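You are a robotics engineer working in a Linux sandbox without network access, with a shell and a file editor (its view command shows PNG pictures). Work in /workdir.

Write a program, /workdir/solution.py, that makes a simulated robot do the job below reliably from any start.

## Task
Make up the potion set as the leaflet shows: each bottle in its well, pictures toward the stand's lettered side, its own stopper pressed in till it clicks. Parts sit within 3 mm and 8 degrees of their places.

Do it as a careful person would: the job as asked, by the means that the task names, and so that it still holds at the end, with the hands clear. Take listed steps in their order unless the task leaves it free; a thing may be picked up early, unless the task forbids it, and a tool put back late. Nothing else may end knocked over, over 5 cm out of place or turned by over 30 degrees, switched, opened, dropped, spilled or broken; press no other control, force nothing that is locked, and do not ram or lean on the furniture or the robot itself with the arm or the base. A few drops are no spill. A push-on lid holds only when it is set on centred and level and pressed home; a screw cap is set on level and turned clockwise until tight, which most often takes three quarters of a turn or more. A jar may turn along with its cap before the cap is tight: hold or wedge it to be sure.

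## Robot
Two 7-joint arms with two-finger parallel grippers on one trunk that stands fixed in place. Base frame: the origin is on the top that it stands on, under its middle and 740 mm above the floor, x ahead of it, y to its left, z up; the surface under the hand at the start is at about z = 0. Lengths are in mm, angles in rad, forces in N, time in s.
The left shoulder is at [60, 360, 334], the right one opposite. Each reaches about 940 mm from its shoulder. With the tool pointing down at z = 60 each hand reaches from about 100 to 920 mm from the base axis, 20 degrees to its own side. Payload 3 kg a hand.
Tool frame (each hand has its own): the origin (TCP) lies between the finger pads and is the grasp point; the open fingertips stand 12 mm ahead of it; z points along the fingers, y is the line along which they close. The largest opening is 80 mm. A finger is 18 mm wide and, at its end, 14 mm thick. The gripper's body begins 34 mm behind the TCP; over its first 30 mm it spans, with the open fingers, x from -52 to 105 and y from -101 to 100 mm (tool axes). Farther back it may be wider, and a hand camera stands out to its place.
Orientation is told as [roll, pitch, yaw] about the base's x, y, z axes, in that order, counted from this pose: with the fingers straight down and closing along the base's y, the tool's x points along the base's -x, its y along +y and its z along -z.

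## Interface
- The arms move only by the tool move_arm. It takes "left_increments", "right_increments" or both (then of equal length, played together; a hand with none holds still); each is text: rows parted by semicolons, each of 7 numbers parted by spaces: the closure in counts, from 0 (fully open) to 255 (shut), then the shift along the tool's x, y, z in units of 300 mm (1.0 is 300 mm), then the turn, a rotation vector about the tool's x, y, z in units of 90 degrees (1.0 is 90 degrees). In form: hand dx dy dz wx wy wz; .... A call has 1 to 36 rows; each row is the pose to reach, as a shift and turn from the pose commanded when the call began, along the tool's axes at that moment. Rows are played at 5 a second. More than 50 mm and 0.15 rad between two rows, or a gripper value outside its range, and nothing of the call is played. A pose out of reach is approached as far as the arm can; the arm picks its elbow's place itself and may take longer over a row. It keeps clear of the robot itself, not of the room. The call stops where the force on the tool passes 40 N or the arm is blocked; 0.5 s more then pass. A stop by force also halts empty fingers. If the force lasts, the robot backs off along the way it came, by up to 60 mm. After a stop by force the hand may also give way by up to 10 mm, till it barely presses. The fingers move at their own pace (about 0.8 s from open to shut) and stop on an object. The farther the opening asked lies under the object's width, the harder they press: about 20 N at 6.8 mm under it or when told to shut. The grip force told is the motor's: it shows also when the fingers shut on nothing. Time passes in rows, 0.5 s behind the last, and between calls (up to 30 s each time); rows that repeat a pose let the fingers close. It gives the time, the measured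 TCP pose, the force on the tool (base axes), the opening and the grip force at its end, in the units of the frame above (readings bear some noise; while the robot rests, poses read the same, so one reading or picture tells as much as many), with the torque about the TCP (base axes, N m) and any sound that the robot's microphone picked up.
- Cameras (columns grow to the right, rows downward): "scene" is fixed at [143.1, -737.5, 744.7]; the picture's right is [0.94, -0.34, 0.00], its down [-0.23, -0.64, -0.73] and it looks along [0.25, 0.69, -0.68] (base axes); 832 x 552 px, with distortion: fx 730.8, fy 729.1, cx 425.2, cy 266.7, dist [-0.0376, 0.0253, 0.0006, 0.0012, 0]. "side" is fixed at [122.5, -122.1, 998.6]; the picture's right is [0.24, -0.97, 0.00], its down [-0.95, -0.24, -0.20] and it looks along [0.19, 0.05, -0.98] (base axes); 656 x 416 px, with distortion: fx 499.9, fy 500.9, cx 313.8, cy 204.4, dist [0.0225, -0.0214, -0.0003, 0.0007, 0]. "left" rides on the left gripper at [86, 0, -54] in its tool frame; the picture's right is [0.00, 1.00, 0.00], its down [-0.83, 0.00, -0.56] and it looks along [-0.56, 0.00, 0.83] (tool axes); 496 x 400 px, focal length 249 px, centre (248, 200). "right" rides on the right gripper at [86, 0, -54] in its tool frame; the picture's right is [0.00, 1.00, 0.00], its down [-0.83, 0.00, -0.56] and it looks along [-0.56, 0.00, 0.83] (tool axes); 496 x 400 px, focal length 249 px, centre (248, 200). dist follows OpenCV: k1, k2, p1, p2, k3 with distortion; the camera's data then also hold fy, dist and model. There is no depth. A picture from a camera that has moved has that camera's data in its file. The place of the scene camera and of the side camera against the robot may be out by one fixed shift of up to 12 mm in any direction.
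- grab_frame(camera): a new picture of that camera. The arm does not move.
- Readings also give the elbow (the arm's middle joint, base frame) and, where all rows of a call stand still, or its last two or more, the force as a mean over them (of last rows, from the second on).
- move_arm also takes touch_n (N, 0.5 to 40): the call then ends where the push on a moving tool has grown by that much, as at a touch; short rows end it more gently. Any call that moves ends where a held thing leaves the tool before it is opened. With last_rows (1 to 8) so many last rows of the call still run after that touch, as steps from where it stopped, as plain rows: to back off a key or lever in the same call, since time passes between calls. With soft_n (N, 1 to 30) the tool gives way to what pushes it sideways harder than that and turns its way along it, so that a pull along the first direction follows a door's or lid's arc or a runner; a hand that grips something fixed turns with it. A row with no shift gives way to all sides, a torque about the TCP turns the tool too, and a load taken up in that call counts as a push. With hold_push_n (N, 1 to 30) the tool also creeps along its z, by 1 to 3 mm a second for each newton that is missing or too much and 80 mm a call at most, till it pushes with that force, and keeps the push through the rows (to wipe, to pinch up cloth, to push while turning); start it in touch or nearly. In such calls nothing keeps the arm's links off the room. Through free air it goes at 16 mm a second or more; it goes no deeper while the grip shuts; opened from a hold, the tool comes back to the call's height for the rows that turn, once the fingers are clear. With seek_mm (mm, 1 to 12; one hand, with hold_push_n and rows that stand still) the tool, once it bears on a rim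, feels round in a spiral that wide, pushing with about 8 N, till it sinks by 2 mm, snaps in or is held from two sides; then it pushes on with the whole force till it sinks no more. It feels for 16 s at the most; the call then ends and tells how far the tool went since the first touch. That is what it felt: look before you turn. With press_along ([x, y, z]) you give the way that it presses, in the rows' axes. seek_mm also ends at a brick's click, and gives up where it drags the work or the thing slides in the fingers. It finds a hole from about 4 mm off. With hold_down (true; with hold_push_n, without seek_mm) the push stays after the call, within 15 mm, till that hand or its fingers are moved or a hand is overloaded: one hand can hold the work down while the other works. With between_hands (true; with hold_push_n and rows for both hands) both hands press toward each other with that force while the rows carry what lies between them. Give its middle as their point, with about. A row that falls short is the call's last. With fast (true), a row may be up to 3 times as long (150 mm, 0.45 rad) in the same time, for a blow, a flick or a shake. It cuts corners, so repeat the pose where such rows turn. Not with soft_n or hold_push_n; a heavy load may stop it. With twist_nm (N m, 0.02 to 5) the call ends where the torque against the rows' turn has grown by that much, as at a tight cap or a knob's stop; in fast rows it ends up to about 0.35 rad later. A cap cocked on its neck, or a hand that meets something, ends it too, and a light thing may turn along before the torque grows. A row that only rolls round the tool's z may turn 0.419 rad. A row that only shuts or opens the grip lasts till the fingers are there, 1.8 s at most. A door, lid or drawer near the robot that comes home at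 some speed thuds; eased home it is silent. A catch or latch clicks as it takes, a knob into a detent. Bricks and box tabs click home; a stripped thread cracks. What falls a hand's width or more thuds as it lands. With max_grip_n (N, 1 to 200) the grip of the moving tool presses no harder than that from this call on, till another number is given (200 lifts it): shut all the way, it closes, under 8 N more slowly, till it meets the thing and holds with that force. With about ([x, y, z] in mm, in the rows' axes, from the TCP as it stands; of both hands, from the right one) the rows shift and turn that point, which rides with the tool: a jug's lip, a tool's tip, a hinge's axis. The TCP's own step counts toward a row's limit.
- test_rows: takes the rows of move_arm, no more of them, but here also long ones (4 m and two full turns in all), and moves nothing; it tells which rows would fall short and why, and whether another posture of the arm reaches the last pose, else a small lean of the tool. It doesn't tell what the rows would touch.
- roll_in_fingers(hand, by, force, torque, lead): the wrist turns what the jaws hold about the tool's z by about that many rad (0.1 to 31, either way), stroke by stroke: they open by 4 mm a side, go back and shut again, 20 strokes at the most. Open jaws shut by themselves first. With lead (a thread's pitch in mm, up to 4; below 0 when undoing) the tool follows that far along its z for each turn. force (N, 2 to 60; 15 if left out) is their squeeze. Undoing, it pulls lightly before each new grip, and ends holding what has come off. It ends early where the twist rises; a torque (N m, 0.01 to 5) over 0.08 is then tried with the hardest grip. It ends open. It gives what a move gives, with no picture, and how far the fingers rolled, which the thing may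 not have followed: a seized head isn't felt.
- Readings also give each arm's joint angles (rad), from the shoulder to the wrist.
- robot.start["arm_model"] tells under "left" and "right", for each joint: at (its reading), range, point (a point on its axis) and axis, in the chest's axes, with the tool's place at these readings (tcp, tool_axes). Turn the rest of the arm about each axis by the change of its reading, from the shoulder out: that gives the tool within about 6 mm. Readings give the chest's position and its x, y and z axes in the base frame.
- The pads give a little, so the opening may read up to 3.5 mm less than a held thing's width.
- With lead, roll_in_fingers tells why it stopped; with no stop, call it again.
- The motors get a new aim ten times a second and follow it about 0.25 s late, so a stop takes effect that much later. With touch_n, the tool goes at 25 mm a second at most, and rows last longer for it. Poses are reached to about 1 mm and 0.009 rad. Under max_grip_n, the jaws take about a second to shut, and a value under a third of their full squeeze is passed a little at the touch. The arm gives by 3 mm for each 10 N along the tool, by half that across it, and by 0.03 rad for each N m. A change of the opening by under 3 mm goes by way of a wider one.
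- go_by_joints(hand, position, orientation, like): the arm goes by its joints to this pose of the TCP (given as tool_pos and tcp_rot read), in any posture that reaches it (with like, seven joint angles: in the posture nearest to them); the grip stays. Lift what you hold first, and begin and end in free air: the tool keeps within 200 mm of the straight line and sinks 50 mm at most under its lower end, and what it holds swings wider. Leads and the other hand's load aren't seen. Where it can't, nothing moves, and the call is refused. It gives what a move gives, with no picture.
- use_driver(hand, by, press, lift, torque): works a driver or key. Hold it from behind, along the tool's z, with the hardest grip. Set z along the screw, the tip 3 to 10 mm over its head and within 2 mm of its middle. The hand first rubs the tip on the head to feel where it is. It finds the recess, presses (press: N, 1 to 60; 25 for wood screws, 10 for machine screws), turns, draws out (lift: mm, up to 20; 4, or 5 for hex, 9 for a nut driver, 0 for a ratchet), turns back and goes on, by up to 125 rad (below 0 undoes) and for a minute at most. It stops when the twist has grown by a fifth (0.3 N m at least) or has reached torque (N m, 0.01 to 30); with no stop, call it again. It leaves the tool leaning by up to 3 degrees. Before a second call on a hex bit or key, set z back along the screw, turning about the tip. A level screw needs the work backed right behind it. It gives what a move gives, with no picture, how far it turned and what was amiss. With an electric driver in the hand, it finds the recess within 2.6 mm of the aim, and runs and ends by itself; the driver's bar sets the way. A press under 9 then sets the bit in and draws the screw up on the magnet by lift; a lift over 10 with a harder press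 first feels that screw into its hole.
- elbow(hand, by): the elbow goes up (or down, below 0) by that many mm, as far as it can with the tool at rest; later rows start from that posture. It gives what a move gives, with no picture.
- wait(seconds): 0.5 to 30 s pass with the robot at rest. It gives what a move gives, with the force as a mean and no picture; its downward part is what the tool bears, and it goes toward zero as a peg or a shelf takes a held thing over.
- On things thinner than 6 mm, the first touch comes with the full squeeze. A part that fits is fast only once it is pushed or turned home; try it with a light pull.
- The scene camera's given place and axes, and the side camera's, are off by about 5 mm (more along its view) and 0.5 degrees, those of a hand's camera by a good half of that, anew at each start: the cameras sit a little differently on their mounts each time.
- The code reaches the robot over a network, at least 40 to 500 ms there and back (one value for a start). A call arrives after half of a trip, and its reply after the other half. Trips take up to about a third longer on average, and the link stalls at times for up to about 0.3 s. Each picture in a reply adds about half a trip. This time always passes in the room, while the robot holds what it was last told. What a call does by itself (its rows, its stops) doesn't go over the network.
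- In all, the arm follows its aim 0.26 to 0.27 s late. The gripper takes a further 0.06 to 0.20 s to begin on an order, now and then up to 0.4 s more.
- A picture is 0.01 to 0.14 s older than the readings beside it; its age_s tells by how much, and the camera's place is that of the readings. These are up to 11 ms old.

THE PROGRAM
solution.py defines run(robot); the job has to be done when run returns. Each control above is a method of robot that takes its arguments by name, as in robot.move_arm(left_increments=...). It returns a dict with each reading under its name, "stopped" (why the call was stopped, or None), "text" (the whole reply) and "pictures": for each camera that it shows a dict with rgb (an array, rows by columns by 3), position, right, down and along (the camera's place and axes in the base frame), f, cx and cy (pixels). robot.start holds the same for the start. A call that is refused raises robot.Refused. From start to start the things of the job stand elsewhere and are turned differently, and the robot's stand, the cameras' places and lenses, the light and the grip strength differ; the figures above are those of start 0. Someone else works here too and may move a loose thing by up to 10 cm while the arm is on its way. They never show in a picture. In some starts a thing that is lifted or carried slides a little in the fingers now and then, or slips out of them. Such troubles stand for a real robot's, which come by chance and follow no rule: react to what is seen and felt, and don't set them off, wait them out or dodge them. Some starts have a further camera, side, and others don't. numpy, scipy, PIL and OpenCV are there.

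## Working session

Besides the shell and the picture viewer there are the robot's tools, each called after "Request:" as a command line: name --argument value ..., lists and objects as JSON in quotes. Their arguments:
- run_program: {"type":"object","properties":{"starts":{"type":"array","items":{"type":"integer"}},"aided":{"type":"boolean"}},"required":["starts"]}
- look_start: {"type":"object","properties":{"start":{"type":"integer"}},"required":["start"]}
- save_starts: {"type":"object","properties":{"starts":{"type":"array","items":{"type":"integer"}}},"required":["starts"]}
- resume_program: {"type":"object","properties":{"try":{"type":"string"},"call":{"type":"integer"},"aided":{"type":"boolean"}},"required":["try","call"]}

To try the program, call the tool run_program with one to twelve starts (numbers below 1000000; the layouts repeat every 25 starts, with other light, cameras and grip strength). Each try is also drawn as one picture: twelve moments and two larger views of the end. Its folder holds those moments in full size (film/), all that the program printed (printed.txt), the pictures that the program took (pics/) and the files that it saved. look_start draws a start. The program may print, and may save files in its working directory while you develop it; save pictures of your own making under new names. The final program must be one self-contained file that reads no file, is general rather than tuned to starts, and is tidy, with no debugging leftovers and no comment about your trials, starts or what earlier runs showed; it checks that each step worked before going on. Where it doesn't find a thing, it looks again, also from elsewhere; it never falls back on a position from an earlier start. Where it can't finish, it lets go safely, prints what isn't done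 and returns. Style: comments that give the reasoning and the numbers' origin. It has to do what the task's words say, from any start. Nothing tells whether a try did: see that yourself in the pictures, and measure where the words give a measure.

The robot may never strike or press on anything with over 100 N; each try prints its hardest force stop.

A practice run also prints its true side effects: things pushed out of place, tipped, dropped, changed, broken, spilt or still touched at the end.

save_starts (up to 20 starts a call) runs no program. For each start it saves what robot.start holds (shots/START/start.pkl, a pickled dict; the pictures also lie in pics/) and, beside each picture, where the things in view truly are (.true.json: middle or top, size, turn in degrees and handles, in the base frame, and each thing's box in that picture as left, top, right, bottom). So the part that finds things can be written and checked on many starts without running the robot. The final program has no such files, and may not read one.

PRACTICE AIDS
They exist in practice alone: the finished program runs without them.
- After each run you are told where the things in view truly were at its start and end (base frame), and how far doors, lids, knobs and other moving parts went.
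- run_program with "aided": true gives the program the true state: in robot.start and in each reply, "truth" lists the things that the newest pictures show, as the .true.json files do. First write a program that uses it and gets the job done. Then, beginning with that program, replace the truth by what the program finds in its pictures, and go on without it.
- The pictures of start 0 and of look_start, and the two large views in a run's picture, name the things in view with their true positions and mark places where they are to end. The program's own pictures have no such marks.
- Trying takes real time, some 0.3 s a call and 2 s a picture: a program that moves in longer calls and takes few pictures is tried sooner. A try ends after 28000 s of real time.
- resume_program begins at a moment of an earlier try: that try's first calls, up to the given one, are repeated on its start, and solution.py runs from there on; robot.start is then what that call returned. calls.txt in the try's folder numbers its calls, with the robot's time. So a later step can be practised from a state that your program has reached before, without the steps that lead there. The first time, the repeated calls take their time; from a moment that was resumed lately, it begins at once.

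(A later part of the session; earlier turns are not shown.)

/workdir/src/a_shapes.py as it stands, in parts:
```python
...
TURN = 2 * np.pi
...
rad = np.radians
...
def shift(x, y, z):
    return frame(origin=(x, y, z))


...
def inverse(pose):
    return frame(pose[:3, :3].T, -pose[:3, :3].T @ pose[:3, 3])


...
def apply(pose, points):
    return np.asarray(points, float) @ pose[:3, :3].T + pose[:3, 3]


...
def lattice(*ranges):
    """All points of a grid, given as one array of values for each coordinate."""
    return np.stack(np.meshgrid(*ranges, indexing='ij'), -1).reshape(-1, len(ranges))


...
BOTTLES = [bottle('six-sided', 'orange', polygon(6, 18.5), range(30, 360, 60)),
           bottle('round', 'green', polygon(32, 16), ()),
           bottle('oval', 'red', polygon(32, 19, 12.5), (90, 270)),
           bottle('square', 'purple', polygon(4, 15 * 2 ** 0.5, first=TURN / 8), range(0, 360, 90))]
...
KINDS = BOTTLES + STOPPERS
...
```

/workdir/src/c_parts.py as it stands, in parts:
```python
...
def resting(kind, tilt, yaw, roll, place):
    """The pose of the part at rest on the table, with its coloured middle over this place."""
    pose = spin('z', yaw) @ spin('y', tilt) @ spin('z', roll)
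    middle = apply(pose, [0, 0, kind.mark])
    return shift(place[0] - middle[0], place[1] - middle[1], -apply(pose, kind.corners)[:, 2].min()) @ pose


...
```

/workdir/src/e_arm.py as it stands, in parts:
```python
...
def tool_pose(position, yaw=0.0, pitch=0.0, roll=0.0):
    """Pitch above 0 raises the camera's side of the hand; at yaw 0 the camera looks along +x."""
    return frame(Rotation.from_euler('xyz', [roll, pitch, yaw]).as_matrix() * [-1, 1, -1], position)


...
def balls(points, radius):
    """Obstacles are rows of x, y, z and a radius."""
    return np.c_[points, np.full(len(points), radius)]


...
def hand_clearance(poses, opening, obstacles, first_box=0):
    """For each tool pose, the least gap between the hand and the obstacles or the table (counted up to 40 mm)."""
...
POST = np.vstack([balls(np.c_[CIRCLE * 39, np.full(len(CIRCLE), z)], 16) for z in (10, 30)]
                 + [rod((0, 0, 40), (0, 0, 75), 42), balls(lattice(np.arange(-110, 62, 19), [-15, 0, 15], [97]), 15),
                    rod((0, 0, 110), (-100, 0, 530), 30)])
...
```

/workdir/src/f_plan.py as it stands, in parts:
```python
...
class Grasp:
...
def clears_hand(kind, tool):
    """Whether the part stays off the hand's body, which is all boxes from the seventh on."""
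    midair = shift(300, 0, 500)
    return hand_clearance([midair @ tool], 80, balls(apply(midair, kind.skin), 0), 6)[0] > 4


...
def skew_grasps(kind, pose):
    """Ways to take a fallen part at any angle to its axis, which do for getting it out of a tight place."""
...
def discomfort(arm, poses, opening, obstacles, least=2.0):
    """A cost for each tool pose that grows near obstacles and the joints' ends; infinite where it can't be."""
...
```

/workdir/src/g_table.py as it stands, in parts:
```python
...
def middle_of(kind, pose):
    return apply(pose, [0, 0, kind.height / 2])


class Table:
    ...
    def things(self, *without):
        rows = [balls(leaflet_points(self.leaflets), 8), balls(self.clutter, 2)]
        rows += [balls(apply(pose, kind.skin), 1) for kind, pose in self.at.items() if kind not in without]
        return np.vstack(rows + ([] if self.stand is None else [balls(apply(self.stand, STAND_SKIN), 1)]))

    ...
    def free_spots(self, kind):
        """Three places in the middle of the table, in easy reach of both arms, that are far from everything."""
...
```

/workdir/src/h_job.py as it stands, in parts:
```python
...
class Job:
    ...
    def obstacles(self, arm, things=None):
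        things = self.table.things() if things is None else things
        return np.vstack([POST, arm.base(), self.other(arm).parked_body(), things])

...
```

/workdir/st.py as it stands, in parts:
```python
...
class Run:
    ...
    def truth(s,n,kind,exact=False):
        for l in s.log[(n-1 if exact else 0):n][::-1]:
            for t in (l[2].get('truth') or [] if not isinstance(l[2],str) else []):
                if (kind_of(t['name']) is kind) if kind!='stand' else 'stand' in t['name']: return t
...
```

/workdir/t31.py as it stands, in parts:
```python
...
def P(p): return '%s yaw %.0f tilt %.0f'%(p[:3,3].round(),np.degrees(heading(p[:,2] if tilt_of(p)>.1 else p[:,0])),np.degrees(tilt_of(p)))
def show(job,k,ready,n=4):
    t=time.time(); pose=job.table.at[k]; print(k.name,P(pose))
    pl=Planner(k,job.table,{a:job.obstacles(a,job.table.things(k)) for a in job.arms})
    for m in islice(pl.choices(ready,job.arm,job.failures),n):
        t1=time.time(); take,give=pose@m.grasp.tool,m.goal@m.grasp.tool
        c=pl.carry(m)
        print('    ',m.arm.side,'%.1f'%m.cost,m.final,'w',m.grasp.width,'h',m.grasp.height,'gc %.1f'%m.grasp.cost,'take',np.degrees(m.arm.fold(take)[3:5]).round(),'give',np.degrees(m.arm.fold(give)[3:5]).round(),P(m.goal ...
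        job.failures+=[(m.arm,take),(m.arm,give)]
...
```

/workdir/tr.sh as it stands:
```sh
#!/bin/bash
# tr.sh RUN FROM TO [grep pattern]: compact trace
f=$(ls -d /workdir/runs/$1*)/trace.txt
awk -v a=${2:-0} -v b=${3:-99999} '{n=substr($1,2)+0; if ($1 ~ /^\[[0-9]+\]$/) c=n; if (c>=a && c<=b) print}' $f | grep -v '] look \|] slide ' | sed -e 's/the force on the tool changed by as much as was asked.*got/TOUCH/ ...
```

View /workdir/v/a.png

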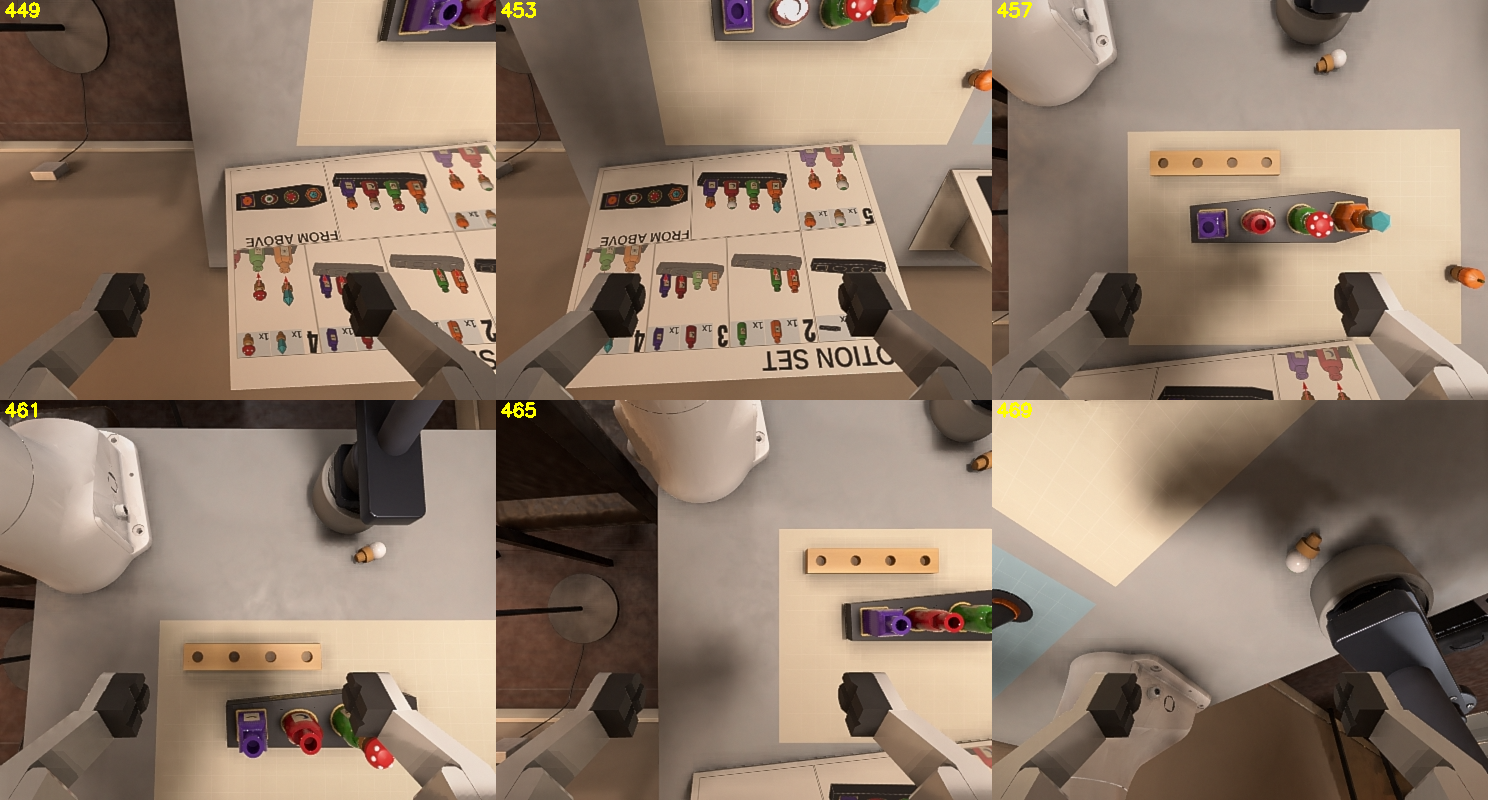

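```bash
cd /workdir && cat > t72.py <<'EOF'
exec(open('t31.py').read().split("if __name__")[0])
r=Run('032_start3007')
job=r.job(465); k=[k for k in KINDS if 'eye' in k.name][0]
pose=job.table.at[k]; a=job.arms[1]; ob=job.obstacles(a,job.table.things(k))
middle=apply(pose,[0,0,k.mark]); print(middle, k.mark,k.height)
yaws=np.arange(-180,180,15)
print('     ',' '.join('%4d'%y for y in yaws))
for pitch in (-30,-25,-20,-10,0,10,20,30,35,40,45,50,55):
    row=[]
    for yaw in yaws:
        p=rad(pitch); back=max(3,12+(3+9*abs(np.sin(p))-middle[2])/np.cos(p))
        t=tool_pose(middle,rad(yaw),p)@shift(0,0,-back)
        x,y,_=apply(inverse(t)@pose,k.skin).T; y=y[np.abs(x)<14]; t=t@shift(0,(y.min()+y.max())/2,0)
        row.append(hand_clearance(t[None],8*np.ceil(np.ptp(y)/8)+10,ob)[0])
    print('%4d '%pitch,' '.join('%4.0f'%v for v in row), round(back,1), t[2,3].round(1))
EOF
python3 t72.py; cat src/a_shapes.py | sed -n 95,194p
```

```text
[75.68 29.55 10.13] 28.4 40.0
      -180 -165 -150 -135 -120 -105  -90  -75  -60  -45  -30  -15    0   15   30   45   60   75   90  105  120  135  150  165
 -30   -11   -8   -6   -6   -6   -8  -11  -31  -46  -60  -52  -48  -57  -62  -52  -37  -42  -55  -57  -45  -27  -15  -17  -15 9.0 17.9
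 -25   -17  -14  -12  -12  -12  -14  -16  -35  -48  -62  -45  -48  -57  -59  -48  -37  -34  -48  -63  -46  -32  -19  -17  -21 8.3 17.7
 -20   -23  -20  -19  -18  -19  -18  -19  -39  -53  -56  -42  -46  -41  -55  -39  -35  -35  -41  -58  -50  -36  -27  -17  -22 7.7 17.4
 -10   -19  -19  -21  -21  -19  -20  -27  -47  -63  -43  -39  -32  -37  -46  -37  -32  -32  -35  -46  -62  -44  -32  -31  -19 6.4 16.4
   0   -22  -19  -17  -16  -17  -23  -35  -55  -52  -37  -35  -34  -37  -53  -37  -29  -28  -24  -34  -55  -52  -37  -35  -34 4.9 15.0
  10   -36  -34  -32  -32  -32  -44  -46  -62  -44  -32  -31  -20  -37  -44  -37  -22  -20  -20  -27  -47  -63  -43  -36  -32 6.4 16.4
  20   -41  -49  -39  -39  -46  -44  -58  -50  -36  -27  -16  -17  -26  -26  -25  -27  -18  -19  -19  -39  -53  -56  -38  -36 7.7 17.4
  30   -57  -62  -52  -46  -47  -55  -57  -45  -27  -12  -11  -13  -19  -20  -18  -18  -17  -16  -14  -31  -46  -60  -52  -40 9.0 17.9
  35   -57  -62  -55  -46  -49  -62  -54  -42  -23  -10   -6  -15  -15  -14  -17  -17  -16  -16  -14  -26  -44  -56  -60  -48 9.6 18.0
  40   -50  -62  -53  -49  -57  -59  -53  -39  -18   -9   -6  -11  -12  -15  -16  -16  -16  -15  -12  -21  -42  -55  -61  -56 10.3 18.0
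  45   -56  -57  -53  -57  -63  -63  -51  -35  -14   -7  -10  -14  -13  -11   -9   -9   -9  -11  -13  -17  -38  -54  -62  -64 10.9 17.8
  50   -59  -55  -55  -60  -60  -59  -47  -30   -9  -11  -13   -9   -6   -3   -2   -1   -2   -4   -6  -12  -33  -49  -60  -58 11.6 17.6
  55   -59  -56  -57  -60  -62  -53  -42  -25  -11  -10   -6   -6  -16   -3   -2   -2   -2   -2   -3   -8  -29  -44  -54  -63 12.4 17.3

# -------------------------------------------------------------------- shapes
# The sizes of the set's parts, as measured in close pictures and between the jaws.
# A part's frame has its origin under the middle of its foot; a bottle's picture
# and the stand's letters both face -y, so a seated bottle has the stand's axes.

def polygon(corners, rx=1.0, ry=None, first=0.0):
    angles = first + np.arange(corners) * TURN / corners
    return np.c_[rx * np.cos(angles), (ry or rx) * np.sin(angles)]


CIRCLE = polygon(24)


@dataclass(eq=False)
class Piece:
    """A convex piece: a cross-section, scaled at a few heights."""
    colour: str
    section: np.ndarray
    profile: list

    def __post_init__(self):
        self.corners = np.vstack([self.ring(z) for z, _ in self.profile])

    def ring(self, z):
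        scale = np.interp(z, *zip(*self.profile))
        return np.c_[self.section * scale, np.full(len(self.section), z)]


@dataclass(eq=False)
class Kind:
    name: str
    colour: str
    pieces: list
    mark: float        # height of the middle of the coloured body or head
    flats: tuple = ()  # directions in which a bottle has faces for the pads
    rests: tuple = ()  # tilts at which it can lie on the table

    def __post_init__(self):
        self.corners = np.vstack([piece.corners for piece in self.pieces])
        self.height = self.corners[:, 2].max()
        self.is_bottle = self.height > 60
        self.turns = bool(self.flats) or self.colour == 'cyan'  # whether its outline shows a turn about its axis
        self.signs = ('green', 'cork') if self.colour == 'white' else (self.colour,)  # what tells it from the table
        self.skin = np.vstack([piece.ring(z)[::max(1, len(piece.section) // 12)] for piece in self.pieces
                               for z in np.r_[piece.profile[0][0]:piece.profile[-1][0]:7, piece.profile[-1][0]]])


def bottle(name, colour, section, flats):
    return Kind(name + ' bottle', colour,
                [Piece(colour, section, [(0, 0.88), (1.9, 1), (47.5, 1), (51, 0.94), (54.5, 0.8)]),
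                 Piece(colour, CIRCLE, [(54, 8.9), (67, 8.9)]),
                 Piece(colour, CIRCLE, [(67, 10.25), (70.1, 10.25)])],
                25, tuple(rad(flats)), (rad(90),))


def stopper(name, colour, head, mark, rests):
    return Kind(name + ' stopper', colour,
                [Piece('cork', CIRCLE, [(0, 4.5), (2, 6.3), (9, 6.3)]),
                 Piece('cork', CIRCLE, [(9.4, 10.2), (17.3, 10.2), (18.3, 9.2)])] + head,
                mark, rests=tuple(rad(rests)))


# In the order of the leaflet's steps, which is also that of the wells.
BOTTLES = [bottle('six-sided', 'orange', polygon(6, 18.5), range(30, 360, 60)),
           bottle('round', 'green', polygon(32, 16), ()),
           bottle('oval', 'red', polygon(32, 19, 12.5), (90, 270)),
           bottle('square', 'purple', polygon(4, 15 * 2 ** 0.5, first=TURN / 8), range(0, 360, 90))]
STOPPERS = [
    stopper('crystal', 'cyan', [Piece('cyan', polygon(6), [(18.3, 7.5), (36, 10.3), (49.3, 0.3)])], 31, (94,)),
    stopper('toadstool', 'red',
            [Piece('white', CIRCLE, [(18.3, 5.5), (27.9, 4.5)]),
             Piece('red', CIRCLE, [(27.9, 12.9), (30.8, 13), (36, 9.2), (38.3, 5.5), (39.5, 1)])], 30, (82, 135)),
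    stopper('eyeball', 'white',
            [Piece('white', CIRCLE, [(28.4 - 11.5 * np.cos(a), 11.5 * np.sin(a)) for a in np.linspace(0.5, 2.5, 10)]),
             Piece('green', CIRCLE, [(37.7, 6), (39.4, 3.3), (40, 1)])], 28.4, (88,)),
    stopper('pumpkin', 'orange',
            [Piece('orange', CIRCLE,
                   [(18.3, 9), (19, 11.2), (22, 12.1), (26, 12.4), (30, 12.3), (33.5, 10.5), (35, 4)]),
             Piece('stem', polygon(8), [(35, 1.8), (42, 1.8)])], 26, (80, 134))]
KINDS = BOTTLES + STOPPERS
PARTNER = dict(zip(STOPPERS, BOTTLES))  # the bottle that the leaflet shows under each stopper

STAND_TOP, WELL_DEPTH, PLUG_LENGTH = 20.0, 16.0, 9.0
STAND_OUTLINE = np.array([(-114, -22), (-70, -33), (114, -24), (114, 24), (-70, 33), (-114, 22)], float)
WELLS = [shift(x, 0, 4) for x in (-84, -28, 28, 84)]  # a seated bottle in the stand's frame
SEAT = shift(0, 0, 61)                                # a seated stopper in its bottle's frame


def sunk(kind):
    """What shows of a seated part: a bottle stands 16 mm deep in its well, and a stopper's plug is hidden."""
    body = kind.pieces[0]
    shown = [replace(body, profile=[(STAND_TOP - 4.5, 1)] + body.profile[2:])] if kind.is_bottle else []
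    return replace(kind, pieces=shown + kind.pieces[1:])


SUNK = {kind: sunk(kind) for kind in KINDS}

# The post between the arms has a flat bracket, here in slices, which reaches out over the table.
BRACKET = [lattice([x, x + 24], [-26, 26], [88, 106]) for x in range(-120, 72, 24)]
```

```bash
cd /workdir && cat > t73.py <<'EOF'
exec(open('t31.py').read().split("if __name__")[0])
r=Run('032_start3007')
job=r.job(465); k=[k for k in KINDS if 'eye' in k.name][0]
obs={a:job.obstacles(a,job.table.things(k)) for a in job.arms}
def skew2(kind,pose,pitches,asides):
    middle, grasps = apply(pose, [0, 0, kind.mark]), []
    for yaw, pitch, aside in lattice(np.arange(24) * TURN / 24, rad(pitches), asides):
        x_=aside
        z=middle[2]+x_*np.sin(pitch)
        back = max(3, 12 + (3 + 9 * abs(np.sin(pitch)) - z) / np.cos(pitch))
        tool = inverse(pose) @ tool_pose(middle, yaw, pitch) @ shift(aside, 0, -back)
        x, y, _ = apply(inverse(tool), kind.skin).T
        y = y[np.abs(x) < 14]
        tool = tool @ shift(0, (y.min() + y.max()) / 2, 0)
        if np.ptp(y) < 64 and clears_hand(kind, tool):
            grasps.append(Grasp(tool, 8 * np.ceil(np.ptp(y) / 8), kind.mark, 0))
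    return grasps
def feas(pose,gs):
    for a in job.arms:
        for w in {g.width for g in gs}:
            t=np.array([pose@g.tool for g in gs if g.width==w])
            if np.isfinite(discomfort(a,t,w+10,obs[a])).any(): return True
    return False
rng=np.random.default_rng(0)
for y in (0,20,40,60,80):
    row=[]
    for x in (60,70,80,90,100,110):
        if np.hypot(x,y)<70: row.append('  -  '); continue
        c=np.zeros(3,int)
        for t in range(4):
            pose=resting(k,k.rests[0],rng.uniform(0,6.28),0,np.array([x,y]))
            pose=shift(*(np.array([x,y])-apply(pose,[0,0,k.mark])[:2]),0)@pose
            c+=[feas(pose,skew_grasps(k,pose)),feas(pose,skew2(k,pose,[-30,-25,-20,40,45,50,55],[0])),feas(pose,skew2(k,pose,[-30,-25,-20,40,45,50,55],[-6,0,6]))]
        row.append('%d/%d/%d'%tuple(c))
    print(y,*row)
EOF
time python3 t73.py; grep -n "def resting" -A16 src/*.py
```

```text
0   -   0/0/0 0/0/0 1/1/4 4/4/4 4/4/4
20   -   0/0/0 0/0/4 4/4/4 4/4/4 4/4/4
40 0/0/4 1/1/4 4/4/4 4/4/4 4/4/4 4/4/4
60 4/4/4 4/4/4 4/4/4 4/4/4 4/4/4 4/4/4
80 4/4/4 4/4/4 4/4/4 4/4/4 4/4/4 4/4/4
src/c_parts.py:155:def resting(kind, tilt, yaw, roll, place):
src/c_parts.py-156-    """The pose of the part at rest on the table, with its coloured middle over this place."""
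src/c_parts.py-157-    pose = spin('z', yaw) @ spin('y', tilt) @ spin('z', roll)
src/c_parts.py-158-    middle = apply(pose, [0, 0, kind.mark])
src/c_parts.py-159-    return shift(place[0] - middle[0], place[1] - middle[1], -apply(pose, kind.corners)[:, 2].min()) @ pose
src/c_parts.py-160-
src/c_parts.py-161-
src/c_parts.py-162-def refit(views, kind, pose, hiders=(), reaches=(5, 2.5, 1, 1)):
src/c_parts.py-163-    """Fit a part that rests somewhere.
src/c_parts.py-164-
src/c_parts.py-165-    It can slide and turn, in a well only by its play.  A fallen one may also
src/c_parts.py-166-    be propped up or rolled over, but one picture can't tell that.
src/c_parts.py-167-    """
src/c_parts.py-168-    if tilt_of(pose) < 1e-3:
src/c_parts.py-169-        play = 1 if kind in SUNK.values() else 8
src/c_parts.py-170-        slack = (play, play, 1e-3, 1e-6, 1e-6, 0.035 * play if kind.turns else 1e-6)
src/c_parts.py-171-        return fit_part(views, kind, pose, slack, None, reaches, hiders)
real	2m33.996s
user	2m33.793s
sys	0m0.336s
```

```bash
cd /workdir && cat > t74.py <<'EOF'
exec(open('t31.py').read().split("if __name__")[0])
r=Run('032_start3007')
job=r.job(465); k=[k for k in KINDS if 'eye' in k.name][0]
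pose=job.table.at[k]; a=job.arms[1]
br=balls(lattice(np.arange(-120,73,4),np.arange(-26,27,4),[88,94,100,106]),0)
ob=np.vstack([POST[(POST[:,2]!=97)],br])
for h in (28.4,14):
  middle=apply(pose,[0,0,h]); print(middle)
  yaws=np.arange(-60,121,15)
  print('     ',' '.join('%4d'%y for y in yaws))
  for pitch in (40,45,50,55):
    row=[]
    for yaw in yaws:
        p=rad(pitch); back=max(3,12+(3+9*abs(np.sin(p))-middle[2])/np.cos(p))
        t=tool_pose(middle,rad(yaw),p)@shift(0,0,-back)
        x,y,_=apply(inverse(t)@pose,k.skin).T; y=y[np.abs(x)<14]; t=t@shift(0,(y.min()+y.max())/2,0)
        row.append(hand_clearance(t[None],8*np.ceil(np.ptp(y)/8)+10,ob)[0])
    print('%4d '%pitch,' '.join('%4.0f'%v for v in row), round(back,1), t[2,3].round(1))
EOF
python3 t74.py; grep -rh "fall short" runs/03*/log.pkl -a -o -E -e "fall short: [^\"]{0,160}" 2>/dev/null | sed 's/[0-9.]\+/N/g' | cut -c1-150 | sort | uniq -c | sort -rn | head
```

```text
[75.68 29.55 10.13]
       -60  -45  -30  -15    0   15   30   45   60   75   90  105  120
  40   -18   -9   -5   -8   -7   -8   -7   -7   -8   -8   -7  -21  -42 10.3 18.0
  45   -14   -7   -6   -6   -6   -6   -6   -5   -6   -6   -6  -17  -38 10.9 17.8
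  50    -9   -6   -5   -5   -5   -5   -4   -4   -4   -5   -5  -12  -33 11.6 17.6
  55    -7   -6   -4   -2   -2   -2   -2   -2   -2   -2   -3   -8  -29 12.4 17.3
[81.27 16.28  9.82]
       -60  -45  -30  -15    0   15   30   45   60   75   90  105  120
  40    -5   -6   -7   -8   -7   -7   -8   -7   -8  -10  -14  -35  -51 10.7 18.0
  45    -6   -6   -6   -6   -5   -6   -6   -6   -6   -9  -12  -31  -49 11.4 17.8
  50    -5   -4   -2   -2   -1   -3   -5   -5   -5   -8  -10  -26  -45 12.1 17.6
  55    -2   -2   -2   -2   -2   -2   -2   -2   -3   -7   -9  -21  -40 13.0 17.3
     26 fall short: row N (row N: the arm would meet the other arm; short by N mm and N rad; another posture of the arm reaches the last pose)
     25 fall short: row N (row N: the arm would meet the robot's body; short by N mm and N rad; another posture of the arm reaches the last pose)
     20 fall short: row N, N, N, N, N, N (row N: joint N at its end (N is at the shoulder); short by N mm and N rad; another posture of the arm reaches the la
     20 fall short: row N, N, N, N (row N: the arm would meet the robot's body; short by N mm and N rad; another posture of the arm reaches the last pose)
     13 fall short: row N, N (row N: the arm would meet the other arm; short by N mm and N rad; no clear posture reaches the last pose from here; it does with
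     12 fall short: row N, N (row N: the arm would meet the robot's body; short by N mm and N rad; another posture of the arm reaches the last pose)
     11 fall short: row N, N, N, N, N (row N: joint N, N at its end (N is at the shoulder); short by N mm and N rad; another posture of the arm reaches the la
      9 fall short: row N, N, N, N, N, N, N (row N: joint N at its end (N is at the shoulder); short by N mm and N rad; another posture of the arm reaches the
      9 fall short: row N, N, N (row N: the arm would meet the other arm; short by N mm and N rad; another posture of the arm reaches the last pose)
      7 fall short: row N, N, N, N, N (row N: joint N at its end (N is at the shoulder); short by N mm and N rad; another posture of the arm reaches the last 
```

```bash
cd /workdir && W=190 ./tr.sh 032_start3004 1 2000 'bring|approach|SETB|seek|moved [1-9]'; echo; W=190 ./tr.sh 032_start3010 1 2000 'bring|approach|SETB|seek|moved [1-9]'
```

```text
[82] == bring six-sided bottle {'aside': False}
[89] approach six-sided bottle left cost 2.7 final True width 32 height 41 lean 10 goal [ 395.05 -298.72 4. ] yaw 71.7 tilt 0.0
[120] == bring round bottle {'aside': False}
[127] approach round bottle left cost 2.6 final True width 32 height 41 lean 10 goal [ 413.37 -245.6 4. ] yaw 72.0 tilt 0.0
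[177] SETBACK there is no way to carry the round bottle
[236] == bring round bottle {'aside': False}
[243] approach round bottle right cost 2.7 final True width 32 height 41 lean -10 goal [ 413.53 -245.94 4. ] yaw 72.0 tilt 0.0
[272] == bring oval bottle {'aside': False}
[277] approach oval bottle right cost 2.4 final True width 25 height 41 lean 20 goal [ 430.98 -192.62 4. ] yaw 72.0 tilt 0.0
[304] == bring square bottle {'aside': False}
[313] approach square bottle left cost 2.6 final True width 30 height 41 lean 20 goal [ 449.98 -138.66 4. ] yaw 71.6 tilt 0.0
[344] == bring crystal stopper {'aside': False}
[347] approach crystal stopper left cost 2.6 final True width 21 height 16 lean -10 goal [ 397.31 -297.43 65. ] yaw 10.9 tilt 0.0
[369] == bring toadstool stopper {'aside': False}
[372] approach toadstool stopper left cost 1.3 final True width 26 height 30 lean -10 goal [ 415.03 -244.12 65. ] yaw -0.4 tilt 0.0
[373] SETBACK the toadstool stopper is not where it was
[374] == bring toadstool stopper {'aside': False}
[395] approach toadstool stopper left cost 21.8 final False width 32.0 height 30 lean -78 goal [295.73 14.85 8.89] yaw -150.0 tilt 82.0
[401] move left 4 T t 618.5 [165.8, -265.9, 26.8] [0.0, -0.351, -1.834] F [-0.2, -0.3, 0.4] w 41.6 0.0 ["left hand out of reach, approached as far as the arm can: row 3 (row 3: the arm would
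[402] SETBACK the fingers did not get round the toadstool stopper
[403] == bring toadstool stopper {'aside': False}
[468] approach toadstool stopper right cost 36.6 final False width 40.0 height 30 lean 30 goal [295.73 14.85 8.89] yaw -149.9 tilt 82.0
[506] == bring toadstool stopper {'aside': False}
[513] approach toadstool stopper right cost 6.2 final True width 26 height 30 lean -40 goal [ 415.03 -244.12 65. ] yaw -165.4 tilt 0.0
[535] == bring eyeball stopper {'aside': False}
[538] approach eyeball stopper right cost 2.1 final True width 23 height 24 lean -10 goal [ 432.81 -191.29 65. ] yaw -3.3 tilt 0.0
[560] == bring pumpkin stopper {'aside': False}
[563] approach pumpkin stopper right cost 1.8 final True width 25 height 26 lean -20 goal [ 451.01 -137.81 65. ] yaw -3.2 tilt 0.0

[82] == bring pumpkin stopper {'aside': True}
[85] approach pumpkin stopper left cost 5.0 final False width 25 height 26 lean -10 goal [450. 90. 0.] yaw 150.0 tilt 0.0
[113] == bring six-sided bottle {'aside': False}
[137] approach six-sided bottle left cost 2.1 final True width 32 height 41 lean -20 goal [367.8 -13.79 4. ] yaw -89.3 tilt 0.0
[150] SETBACK the six-sided bottle slipped from the fingers
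[201] == bring six-sided bottle {'aside': False}
[229] approach six-sided bottle left cost 36.2 final False width 64.0 height 25 lean 49 goal [222.5 8.35 16.26] yaw 30.0 tilt 90.0
[263] == bring six-sided bottle {'aside': False}
[286] approach six-sided bottle left cost 32.5 final False width 48.0 height 25 lean 71 goal [222.5 8.35 16.36] yaw 30.0 tilt 90.0
[295] SETBACK the six-sided bottle slipped from the fingers
[342] == bring six-sided bottle {'aside': False}
[377] approach six-sided bottle right cost 35.6 final False width 64.0 height 25 lean -41 goal [222.5 8.35 16.17] yaw 30.0 tilt 90.0
[411] == bring six-sided bottle {'aside': False}
[428] approach six-sided bottle left cost 34.1 final False width 48.0 height 25 lean 72 goal [222.5 8.35 16.1 ] yaw 30.0 tilt 90.0
[462] == bring six-sided bottle {'aside': False}
[483] approach six-sided bottle left cost 33.7 final False width 48.0 height 25 lean 71 goal [222.5 8.35 16.19] yaw 30.0 tilt 90.0
[517] == bring six-sided bottle {'aside': False}
[538] approach six-sided bottle left cost 33.7 final False width 48.0 height 25 lean 72 goal [222.5 8.35 16.17] yaw 30.0 tilt 90.0
[552] in_hand belief [-26.48 3.49 8.28] yaw 101.3 tilt 78.6 TRUE-belief mid(base) [-1.11 3.9 10.85] {'yaw': 17.0, 'tilt': 90} moved 10.9
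[572] == bring six-sided bottle {'aside': False}
[593] approach six-sided bottle left cost 33.7 final False width 48.0 height 25 lean 71 goal [222.5 8.35 16.18] yaw 30.0 tilt 90.0
[627] == bring six-sided bottle {'aside': False}
[636] approach six-sided bottle right cost 17.8 final False width 20 height 68 lean -40 goal [370. 100. 0.] yaw 90.0 tilt 0.0
[646] in_hand belief [45.1 -0.75 58.16] yaw -143.2 tilt 140.3 TRUE-belief mid(base) [ 0.13 -0.08 0.36] {'yaw': 14.0, 'tilt': 90} moved 3.0
[664] == bring six-sided bottle {'aside': False}
[675] approach six-sided bottle right cost 2.0 final True width 32 height 41 lean 0 goal [367.63 -14.01 4. ] yaw -89.3 tilt 0.0
[685] in_hand belief [-3.81 0.14 59.16] yaw -60.6 tilt 176.6 TRUE-belief mid(base) [0.51 1.04 1.17] {'yaw': 88.0, 'tilt': 4} moved 13.8
[685] SETBACK the six-sided bottle slid in the fingers
[694] == bring six-sided bottle {'aside': False}
[709] approach six-sided bottle right cost 2.0 final True width 32 height 41 lean 0 goal [367.63 -14.01 4. ] yaw -89.3 tilt 0.0
[719] in_hand belief [ 0.93 0.44 52.49] yaw 120.1 tilt 179.5 TRUE-belief mid(base) [ 0.24 0.2 -0.31] {'yaw': 89.0, 'tilt': 1} moved 7.4
[736] == bring round bottle {'aside': False}
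[772] approach round bottle left cost 5.1 final True width 32 height 41 lean 30 goal [367.75 -71.15 4. ] yaw -89.1 tilt 0.0
[782] in_hand belief [-23.41 -0.5 44.83] yaw -162.8 tilt 150.0 TRUE-belief mid(base) [-0.06 0.54 -0.17] {'yaw': -17.0, 'tilt': 1} moved 5.8
[788] in_hand belief [-21.97 -0.77 45.98] yaw -163.3 tilt 151.9 TRUE-belief mid(base) [-0.17 -0.92 0.1 ] {'yaw': -92.0, 'tilt': 0} moved 1.9
[790] in_hand belief [-24.79 -0.62 43.64] yaw -162.9 tilt 148.2 TRUE-belief mid(base) [-0.66 0.61 -0.46] {'yaw': -92.0, 'tilt': 1} moved 3.7
[793] move left 2 {'hold_push_n': 10, 'seek_mm': 3, 'press_along': [-0.52098113564913, -0.008535539647065965, 0.8535255127180887]} t 1227.3 [363.9, -71.8, 54.4] [0.009, 0.548, -1.316] F [-0.
[801] == bring oval bottle {'aside': False}
[810] approach oval bottle right cost 3.0 final True width 25 height 41 lean 20 goal [ 362.84 -124.92 4. ] yaw -91.7 tilt 0.0
[830] in_hand belief [-12.08 0.07 42.73] yaw 180.0 tilt 162.4 TRUE-belief mid(base) [-0.44 0.08 0.67] {'yaw': -94.0, 'tilt': 0} moved 2.1
[839] == bring square bottle {'aside': False}
[848] approach square bottle left cost 2.1 final True width 30 height 41 lean 20 goal [ 362.59 -183.18 4. ] yaw -91.3 tilt 0.0
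[875] == bring crystal stopper {'aside': False}
[896] approach crystal stopper left cost 31.1 final False width 56.0 height 31 lean 16 goal [210. 40.92 12.79] yaw 90.2 tilt 94.0
[930] == bring crystal stopper {'aside': False}
[933] approach crystal stopper left cost 9.7 final True width 20 height 16 lean -60 goal [365.35 -14.87 65. ] yaw -91.2 tilt 0.0
[958] == bring toadstool stopper {'aside': False}
[961] approach toadstool stopper left cost 2.1 final True width 26 height 30 lean 20 goal [364.6 -70.45 65. ] yaw 28.7 tilt 0.0
[962] SETBACK the toadstool stopper is not where it was
[963] == bring toadstool stopper {'aside': False}
[988] approach toadstool stopper right cost 6.1 final True width 26 height 30 lean -40 goal [364.6 -70.45 65. ] yaw 148.7 tilt 0.0
[1010] == bring eyeball stopper {'aside': False}
[1013] approach eyeball stopper right cost 2.4 final True width 23 height 24 lean -20 goal [ 362.95 -126.94 65. ] yaw -1.6 tilt 0.0
[1035] == bring pumpkin stopper {'aside': False}
[1038] approach pumpkin stopper right cost 3.0 final True width 25 height 26 lean 20 goal [ 362.5 -182.68 65. ] yaw -16.1 tilt 0.0
```

```bash
cd /workdir && cat > t75.py <<'EOF'
exec(open('t31.py').read().split("if __name__")[0])
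r=Run('032_start3010'); k=BOTTLES[0]
for c in (201,263,342,411,462,517,572,627):
    job=r.job(c); p=job.table.at.get(k); t=r.truth(c,k)
    print(c, p is not None and (P(p), middle_of(k,p).round(), 'roll %.0f'%np.degrees(np.arctan2(p[2,1],-p[2,0]))), t['centre'],t['yaw'],t.get('tilt'))
job=r.job(462)
print({kk.name:p[:3,3].round().tolist() for kk,p in job.table.at.items()}, P(job.table.stand), job.table.free_spots(k))
show(job,k,False,5)
EOF
python3 t75.py; W=230 ./tr.sh 032_start3010 462 517 'bring|approach|SETB|seek|in_hand|search|follow|move left' | cut -c1-200 | tail -32
```

```text
201 ('[ 159. -200.   15.] yaw 55 tilt 90', array([ 179., -171.,   16.]), 'roll -31') [179.0, -171.0, 16.0] 145.0 90
263 ('[210.  26.  16.] yaw 91 tilt 90', array([209.,  61.,  16.]), 'roll -32') [208.0, 61.0, 16.0] -179.0 90
342 ('[176.  35.  15.] yaw 64 tilt 90', array([191.,  66.,  15.]), 'roll -34') [191.0, 67.0, 16.0] -26.0 90
411 ('[221.   8.  16.] yaw 120 tilt 90', array([204.,  38.,  16.]), 'roll -30') [204.0, 39.0, 16.0] 30.0 90
462 ('[216.   9.  16.] yaw 106 tilt 90', array([206.,  43.,  16.]), 'roll -31') [206.0, 43.0, 16.0] 16.0 90
517 ('[217.   7.  16.] yaw 105 tilt 90', array([208.,  41.,  16.]), 'roll -31') [207.0, 41.0, 16.0] 15.0 90
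572 ('[220.   6.  16.] yaw 107 tilt 90', array([210.,  39.,  16.]), 'roll -31') [209.0, 39.0, 16.0] 17.0 90
627 ('[215.  10.  16.] yaw 104 tilt 90', array([206.,  44.,  16.]), 'roll -30') [206.0, 44.0, 16.0] 14.0 90
{'round bottle': [93.0, -46.0, -0.0], 'oval bottle': [287.0, 94.0, -0.0], 'square bottle': [215.0, -76.0, -0.0], 'crystal stopper': [236.0, -215.0, 12.0], 'toadstool stopper': [279.0, -85.0, -0.0], 'pumpkin stopper': [451.0, 88.0, -0.0], 'eyeball stopper': [406.0, -278.0, -0.0], 'six-sided bottle': [216.0, 9.0, 16.0]} [369. -98.   0.] yaw -89 tilt 0 [array([210,  30]), array([210, 140]), array([370, 100])]
six-sided bottle [216.   9.  16.] yaw 106 tilt 90
     right 17.9 False w 20 h 68 gc 11.8 take [32. 50.] give [ 64. -40.] [370. 100.   0.] yaw 90 tilt 0 carry 30 8.7 s + 0.8
     right 19.0 False w 20 h 68 gc 12.8 take [33. 40.] give [111. -50.] [210.  30.   0.] yaw 150 tilt 0 carry 29 0.0 s + 0.4
     right 18.6 False w 20 h 68 gc 11.8 take [32. 50.] give [ 17. -40.] [210. 140.   0.] yaw 60 tilt 0 carry 25 0.0 s + 0.3
     left 33.7 False w 48.0 h 25 gc 11.5 take [-25.  10.] give [-11.  10.] [222.   8.  16.] yaw 120 tilt 90 carry 9 0.0 s + 0.2
     right 34.8 False w 56.0 h 25 gc 12.7 take [186.   0.] give [200.  -0.] [222.   8.  16.] yaw 120 tilt 90 carry 9 0.0 s + 0.2
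[462] search_part six-sided bottle [216.28 9.34 15.81] yaw 16.4 tilt 89.9 score 0.66
[462] search_propped six-sided bottle [216.26 9.34 15.78] yaw 16.4 tilt 89.9 score 0.67
[462] == bring six-sided bottle {'aside': False}
[465] move left 26 {} t 723.0 [359.2, 110.5, 241.9] [0.0, 0.0, -0.7] F [0.6, 0.0, -0.5] w 57.7 0.0 
[483] move left 14 {} t 744.3 [208.9, 33.0, 73.3] [0.002, 0.173, -1.564] F [0.6, -0.6, -0.4] w 57.7 0.1 
[483] approach six-sided bottle left cost 33.7 final False width 48.0 height 25 lean 71 goal [222.5 8.35 16.19] yaw 30.0 tilt 90.0
[485] move left 2 T t 745.6 [208.9, 32.6, 66.5] [0.002, 0.173, -1.574] F [-0.1, -0.3, 0.2] w 57.7 0.1 
[487] move left 9 T t 748.4 [208.9, 32.2, 33.4] [-0.002, 0.176, -1.574] F [-0.1, 0.9, 0.8] w 57.7 0.1 
[489] move left 4 T t 750.1 [208.8, 33.3, 18.7] [0.0, 0.173, -1.574] F [0.5, 0.7, 1.0] w 57.7 0.0 
[491] move left 2 {} t 751.8 [208.8, 33.4, 18.8] [0.002, 0.173, -1.574] F [0.5, -0.1, 0.3] w 35.8 33.3 
[492] move left 6 {} t 753.6 [208.4, 32.8, 54.5] [0.0, 0.173, -1.573] F [0.1, -0.1, -1.0] w 35.8 33.5 
[493] in_hand belief [-23.95 6.89 -1.22] yaw 90.6 tilt 80.5 TRUE-belief mid(base) [1.95 2.52 0.49] {'yaw': 1.0, 'tilt': 90} moved 0.0
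[496] move left 9 {} t 756.8 [210.8, 30.5, 46.7] [0.0, 0.175, -1.333] F [-0.2, -0.1, 0.2] w 35.8 33.1 
[497] in_hand belief [-23.95 6.89 -1.22] yaw 90.6 tilt 80.5 TRUE-belief mid(base) [1.79 3.03 0.2 ] {'yaw': 15.0, 'tilt': 90} moved 0.0
[498] move left 6 T t 759.0 [209.3, 30.1, 24.9] [0.0, 0.175, -1.333] F [0.4, 0.2, -0.8] w 35.8 32.7 
[499] move left 7 T t 761.1 [209.7, 29.7, 19.0] [0.0, 0.175, -1.333] F [-0.2, -0.3, 0.1] w 35.5 32.9 ["stopped in row 7 (left hand): TOUCH"]
[500] move left 2 {} t 762.5 [209.9, 30.4, 18.8] [0.0, 0.175, -1.333] F [0.0, 0.0, 0.1] w 57.9 0.0 
[501] move left 6 {} t 764.4 [208.7, 31.1, 73.2] [0.0, 0.173, -1.333] F [-0.2, 0.9, -0.1] w 57.9 0.0 
[504] move left 8 {} t 767.3 [240.2, 40.6, 178.2] [-0.003, 0.122, -1.389] F [0.2, 0.8, -0.3] w 57.9 0.0 
[508] move left 20 {} t 773.0 [212.3, -59.6, 157.9] [-0.002, -0.365, 2.529] F [-0.1, 0.1, -0.6] w 57.9 0.0 
[509] search_part six-sided bottle [216.7 7. 15.58] yaw 15.1 tilt 89.9 score 0.67
[509] search_propped six-sided bottle None score 0.00
[512] move left 16 {} t 779.5 [147.5, 39.7, 116.0] [0.0, -0.363, 1.22] F [-0.1, 0.7, -0.3] w 57.9 0.1 
[513] search_part six-sided bottle [216.87 7.16 15.91] yaw 15.3 tilt 89.9 score 0.67
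[513] search_propped six-sided bottle [216.85 7.17 16.01] yaw -164.9 tilt 90.0 score 0.68
[516] move left 20 {} t 788.2 [250.5, 83.9, 117.8] [0.002, -0.367, 2.703] F [0.0, 0.0, 0.0] w 57.9 0.0 
[517] search_part six-sided bottle [216.73 7.33 16.07] yaw 15.0 tilt 90.1 score 0.66
[517] search_propped six-sided bottle [216.69 7.3 16.04] yaw 15.0 tilt 90.1 score 0.67
[517] == bring six-sided bottle {'aside': False}
```

```bash
cd /workdir && cat src/g_table.py
```

```text
# ------------------------------------------------- what is known of the table

STAND_SKIN = lattice(np.linspace(-114, 114, 30), np.linspace(-30, 30, 9), [STAND_TOP - 1])


def least_likeness(kind):
    """The likeness that tells a part from its look-alikes; the white eyeball stands out least from the table."""
    return 0.26 if kind.colour == 'white' else 0.36


def middle_of(kind, pose):
    return apply(pose, [0, 0, kind.height / 2])


class Table:
    """Where everything was last seen."""

    def __init__(self):
        self.stand = None
        self.at = {}         # each part's pose
        self.sure = set()    # the loose parts whose pose is beyond doubt
        self.shown = {}      # the pictures of each part since it last moved
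        self.seated = set()  # the parts that are in their places
        self.mistaken = {kind: [] for kind in KINDS}  # where close pictures have not shown a part
        self.leaflets, self.clutter = [], np.zeros((0, 3))

    def home(self, kind):
        """The part's place in the finished set."""
        if kind.is_bottle:
            return self.stand @ WELLS[BOTTLES.index(kind)]
        return self.at[PARTNER[kind]] @ SEAT

    def loose(self):
        return [kind for kind in KINDS if kind in self.at and kind not in self.seated]

    def ahead(self, kind):
        """The table as it will be when this part's turn comes."""
        later = copy(self)
        later.at, later.seated = dict(self.at), set(self.seated)
        for earlier in KINDS[:KINDS.index(kind)]:
            if earlier not in later.seated:
                later.at[earlier] = later.home(earlier)
                later.seated.add(earlier)
        return later

    def move_stand(self, stand):
        """Take a new measure of the stand; what is seated goes along."""
        for kind in self.seated:
            self.at[kind] = stand @ inverse(self.stand) @ self.at[kind]
        self.stand = stand

    def shape(self, kind):
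        pose = self.at[kind]
        in_well = kind.is_bottle and length(pose[:3, 3] - self.home(kind)[:3, 3]) < 6
        return SUNK[kind] if in_well or kind in self.seated else kind

    def bodies(self, *without):
        return [body for kind, pose in self.at.items() if kind not in without
                for body in bodies_of(self.shape(kind), pose)]

    def things(self, *without):
        rows = [balls(leaflet_points(self.leaflets), 8), balls(self.clutter, 2)]
        rows += [balls(apply(pose, kind.skin), 1) for kind, pose in self.at.items() if kind not in without]
        return np.vstack(rows + ([] if self.stand is None else [balls(apply(self.stand, STAND_SKIN), 1)]))

    def follow_stand(self, views, hiders=()):
        """Measure the stand again by its gold lines.  Gives whether it is still there, or None if that doesn't show."""
        stand, agree, visible = fit_stand(views, self.stand, hiders=self.bodies() + list(hiders))
        if agree > max(8, 0.45 * visible):
            self.move_stand(stand)
            return True
        return False if visible > 12 and agree < 0.25 * visible and not self.shows_set(views) else None

    def shows_set(self, views):
        """Bottles in their wells hide the gold lines, but vouch for the stand themselves."""
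        for kind in self.seated.intersection(BOTTLES):
            masks = [view.free(in_front(view, self.bodies(kind), self.at[kind][:3, 3])) for view in views]
            if likeness(views, masks, SUNK[kind], self.at[kind]) > 0.5 * least_likeness(kind):
                return True
        return False

    def take_stand(self, views):
        """Find the stand, first where it was.  Gives whether it was found."""
        if self.stand is not None and self.follow_stand(views):
            return True
        stand = find_stand(views)
        if stand is not None:
            self.move_stand(stand)
        return stand is not None or self.shows_set(views)

    def take_parts(self, views):
        """Find every loose part anew, the most telling first: bottles before stoppers, and the white one last."""
        for top, under in PARTNER.items():
            if under in self.seated and top not in self.seated:
                pose, score = search_well(views, under, self.bodies(under), self.at[under])
                if score < 0.5 * least_likeness(under) or tilt_of(pose) > 0.1:
                    self.seated.remove(under)
        before, self.at = self.at, {kind: self.at[kind] for kind in self.seated}
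        for kind in sorted(KINDS, key=least_likeness, reverse=True):
            if kind not in self.seated:
                self.search(kind, views, before.get(kind))
                if kind in self.at and tilt_of(self.at[kind]) > 0.1:
                    self.sure.discard(kind)  # how a fallen part lies shows only from close by

    def search(self, kind, views, last, near=None):
        """Take the best match for a part, if there is any; a poor one still tells where to look."""
        def within(places):
            untried = [length(places - place[:2]) > 30 for place in self.mistaken[kind][-3:] if near is None]
            return np.all([before_leaflets(self.leaflets, places)] + untried, 0)

        pose, score = search_part(views, kind, self.bodies(kind), near, within, last)
        if near is not None:
            # With more freedom a fit always gets a little better, so it has to be clearly better.
            propped, propped_score = search_propped(views, kind, self.bodies(kind), near)
            if propped_score > 1.15 * score:
                pose, score = propped, propped_score
        if kind.is_bottle:
            sunk_pose, sunk_score = search_well(views, kind, self.bodies(kind), self.home(kind))
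            if sunk_score > 0.9 * score:
                pose, score = sunk_pose, sunk_score
        self.at.pop(kind, None)
        self.sure.discard(kind)
        if score > 0.4 * least_likeness(kind):
            self.at[kind], self.shown[kind] = pose, list(views)
        if score > least_likeness(kind):
            self.sure.add(kind)
            self.mistaken[kind].clear()

    def matches(self, kind, view, pose, support):
        """A good half of the outline is proof enough; in the hand's shadow the colours may be too dark to tell."""
        mask = view.free(in_front(view, self.bodies(kind), pose[:3, 3]))
        return support > 0.55 or (support > 0.2 and likeness([view], [mask], self.shape(kind), pose)
                                  > 0.5 * least_likeness(kind))

    def follow(self, kind, view):
        """Measure a part again from close by.  Gives whether it is still where it was."""
        pose, support = refit([view], self.shape(kind), self.at[kind], self.bodies(kind))
        if not self.matches(kind, view, pose, support):
            return False
        self.at[kind] = pose
        self.shown[kind].append(view)
        return True

    def sits(self, kind, view):
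        """Whether the picture shows a seated bottle upright and at its full depth."""
        about = frame(origin=self.at[kind][:3, 3])
        pose, support = fit_part([view], SUNK[kind], self.at[kind], (0.8, 0.8, 3, 0.01, 0.01, 1e-6), about,
                                 (4, 2, 1), self.bodies(kind))
        return self.matches(kind, view, pose, support) and pose[2, 3] - self.at[kind][2, 3] < 5

    def label(self, kind):
        """The turn that brings a bottle's picture to -y (None while in doubt), and each turn with its odds."""
        turns, evidence, seen = label_evidence(self.shown[kind], kind, self.at[kind], self.bodies(kind))
        best = evidence.argmax()
        sure = evidence[best] > 0.4 * seen[best] and seen[best] > (0.4 if kind.flats else 0.9)
        # A picture that is on none of the other sides is on this one.
        sure |= bool(kind.flats) and np.sort(evidence)[-2] < -0.4 and evidence[best] > -0.05
        return turns[best] if sure else None, turns, np.exp(3 * np.clip(evidence, -1, 1))

    def free_spots(self, kind):
        """Three places in the middle of the table, in easy reach of both arms, that are far from everything."""
        places, spots = lattice(np.arange(210, 451, 10), np.arange(-240, 141, 10)), []
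        room = cKDTree(self.things(kind)[:, :2]).query(places)[0]
        worth = np.minimum(room, 100) - 0.03 * length(places - self.at[kind][:2, 3])
        for _ in range(3):
            spots.append(places[worth.argmax()])
            worth[length(places - spots[-1]) < 70] = -np.inf
        return spots
```

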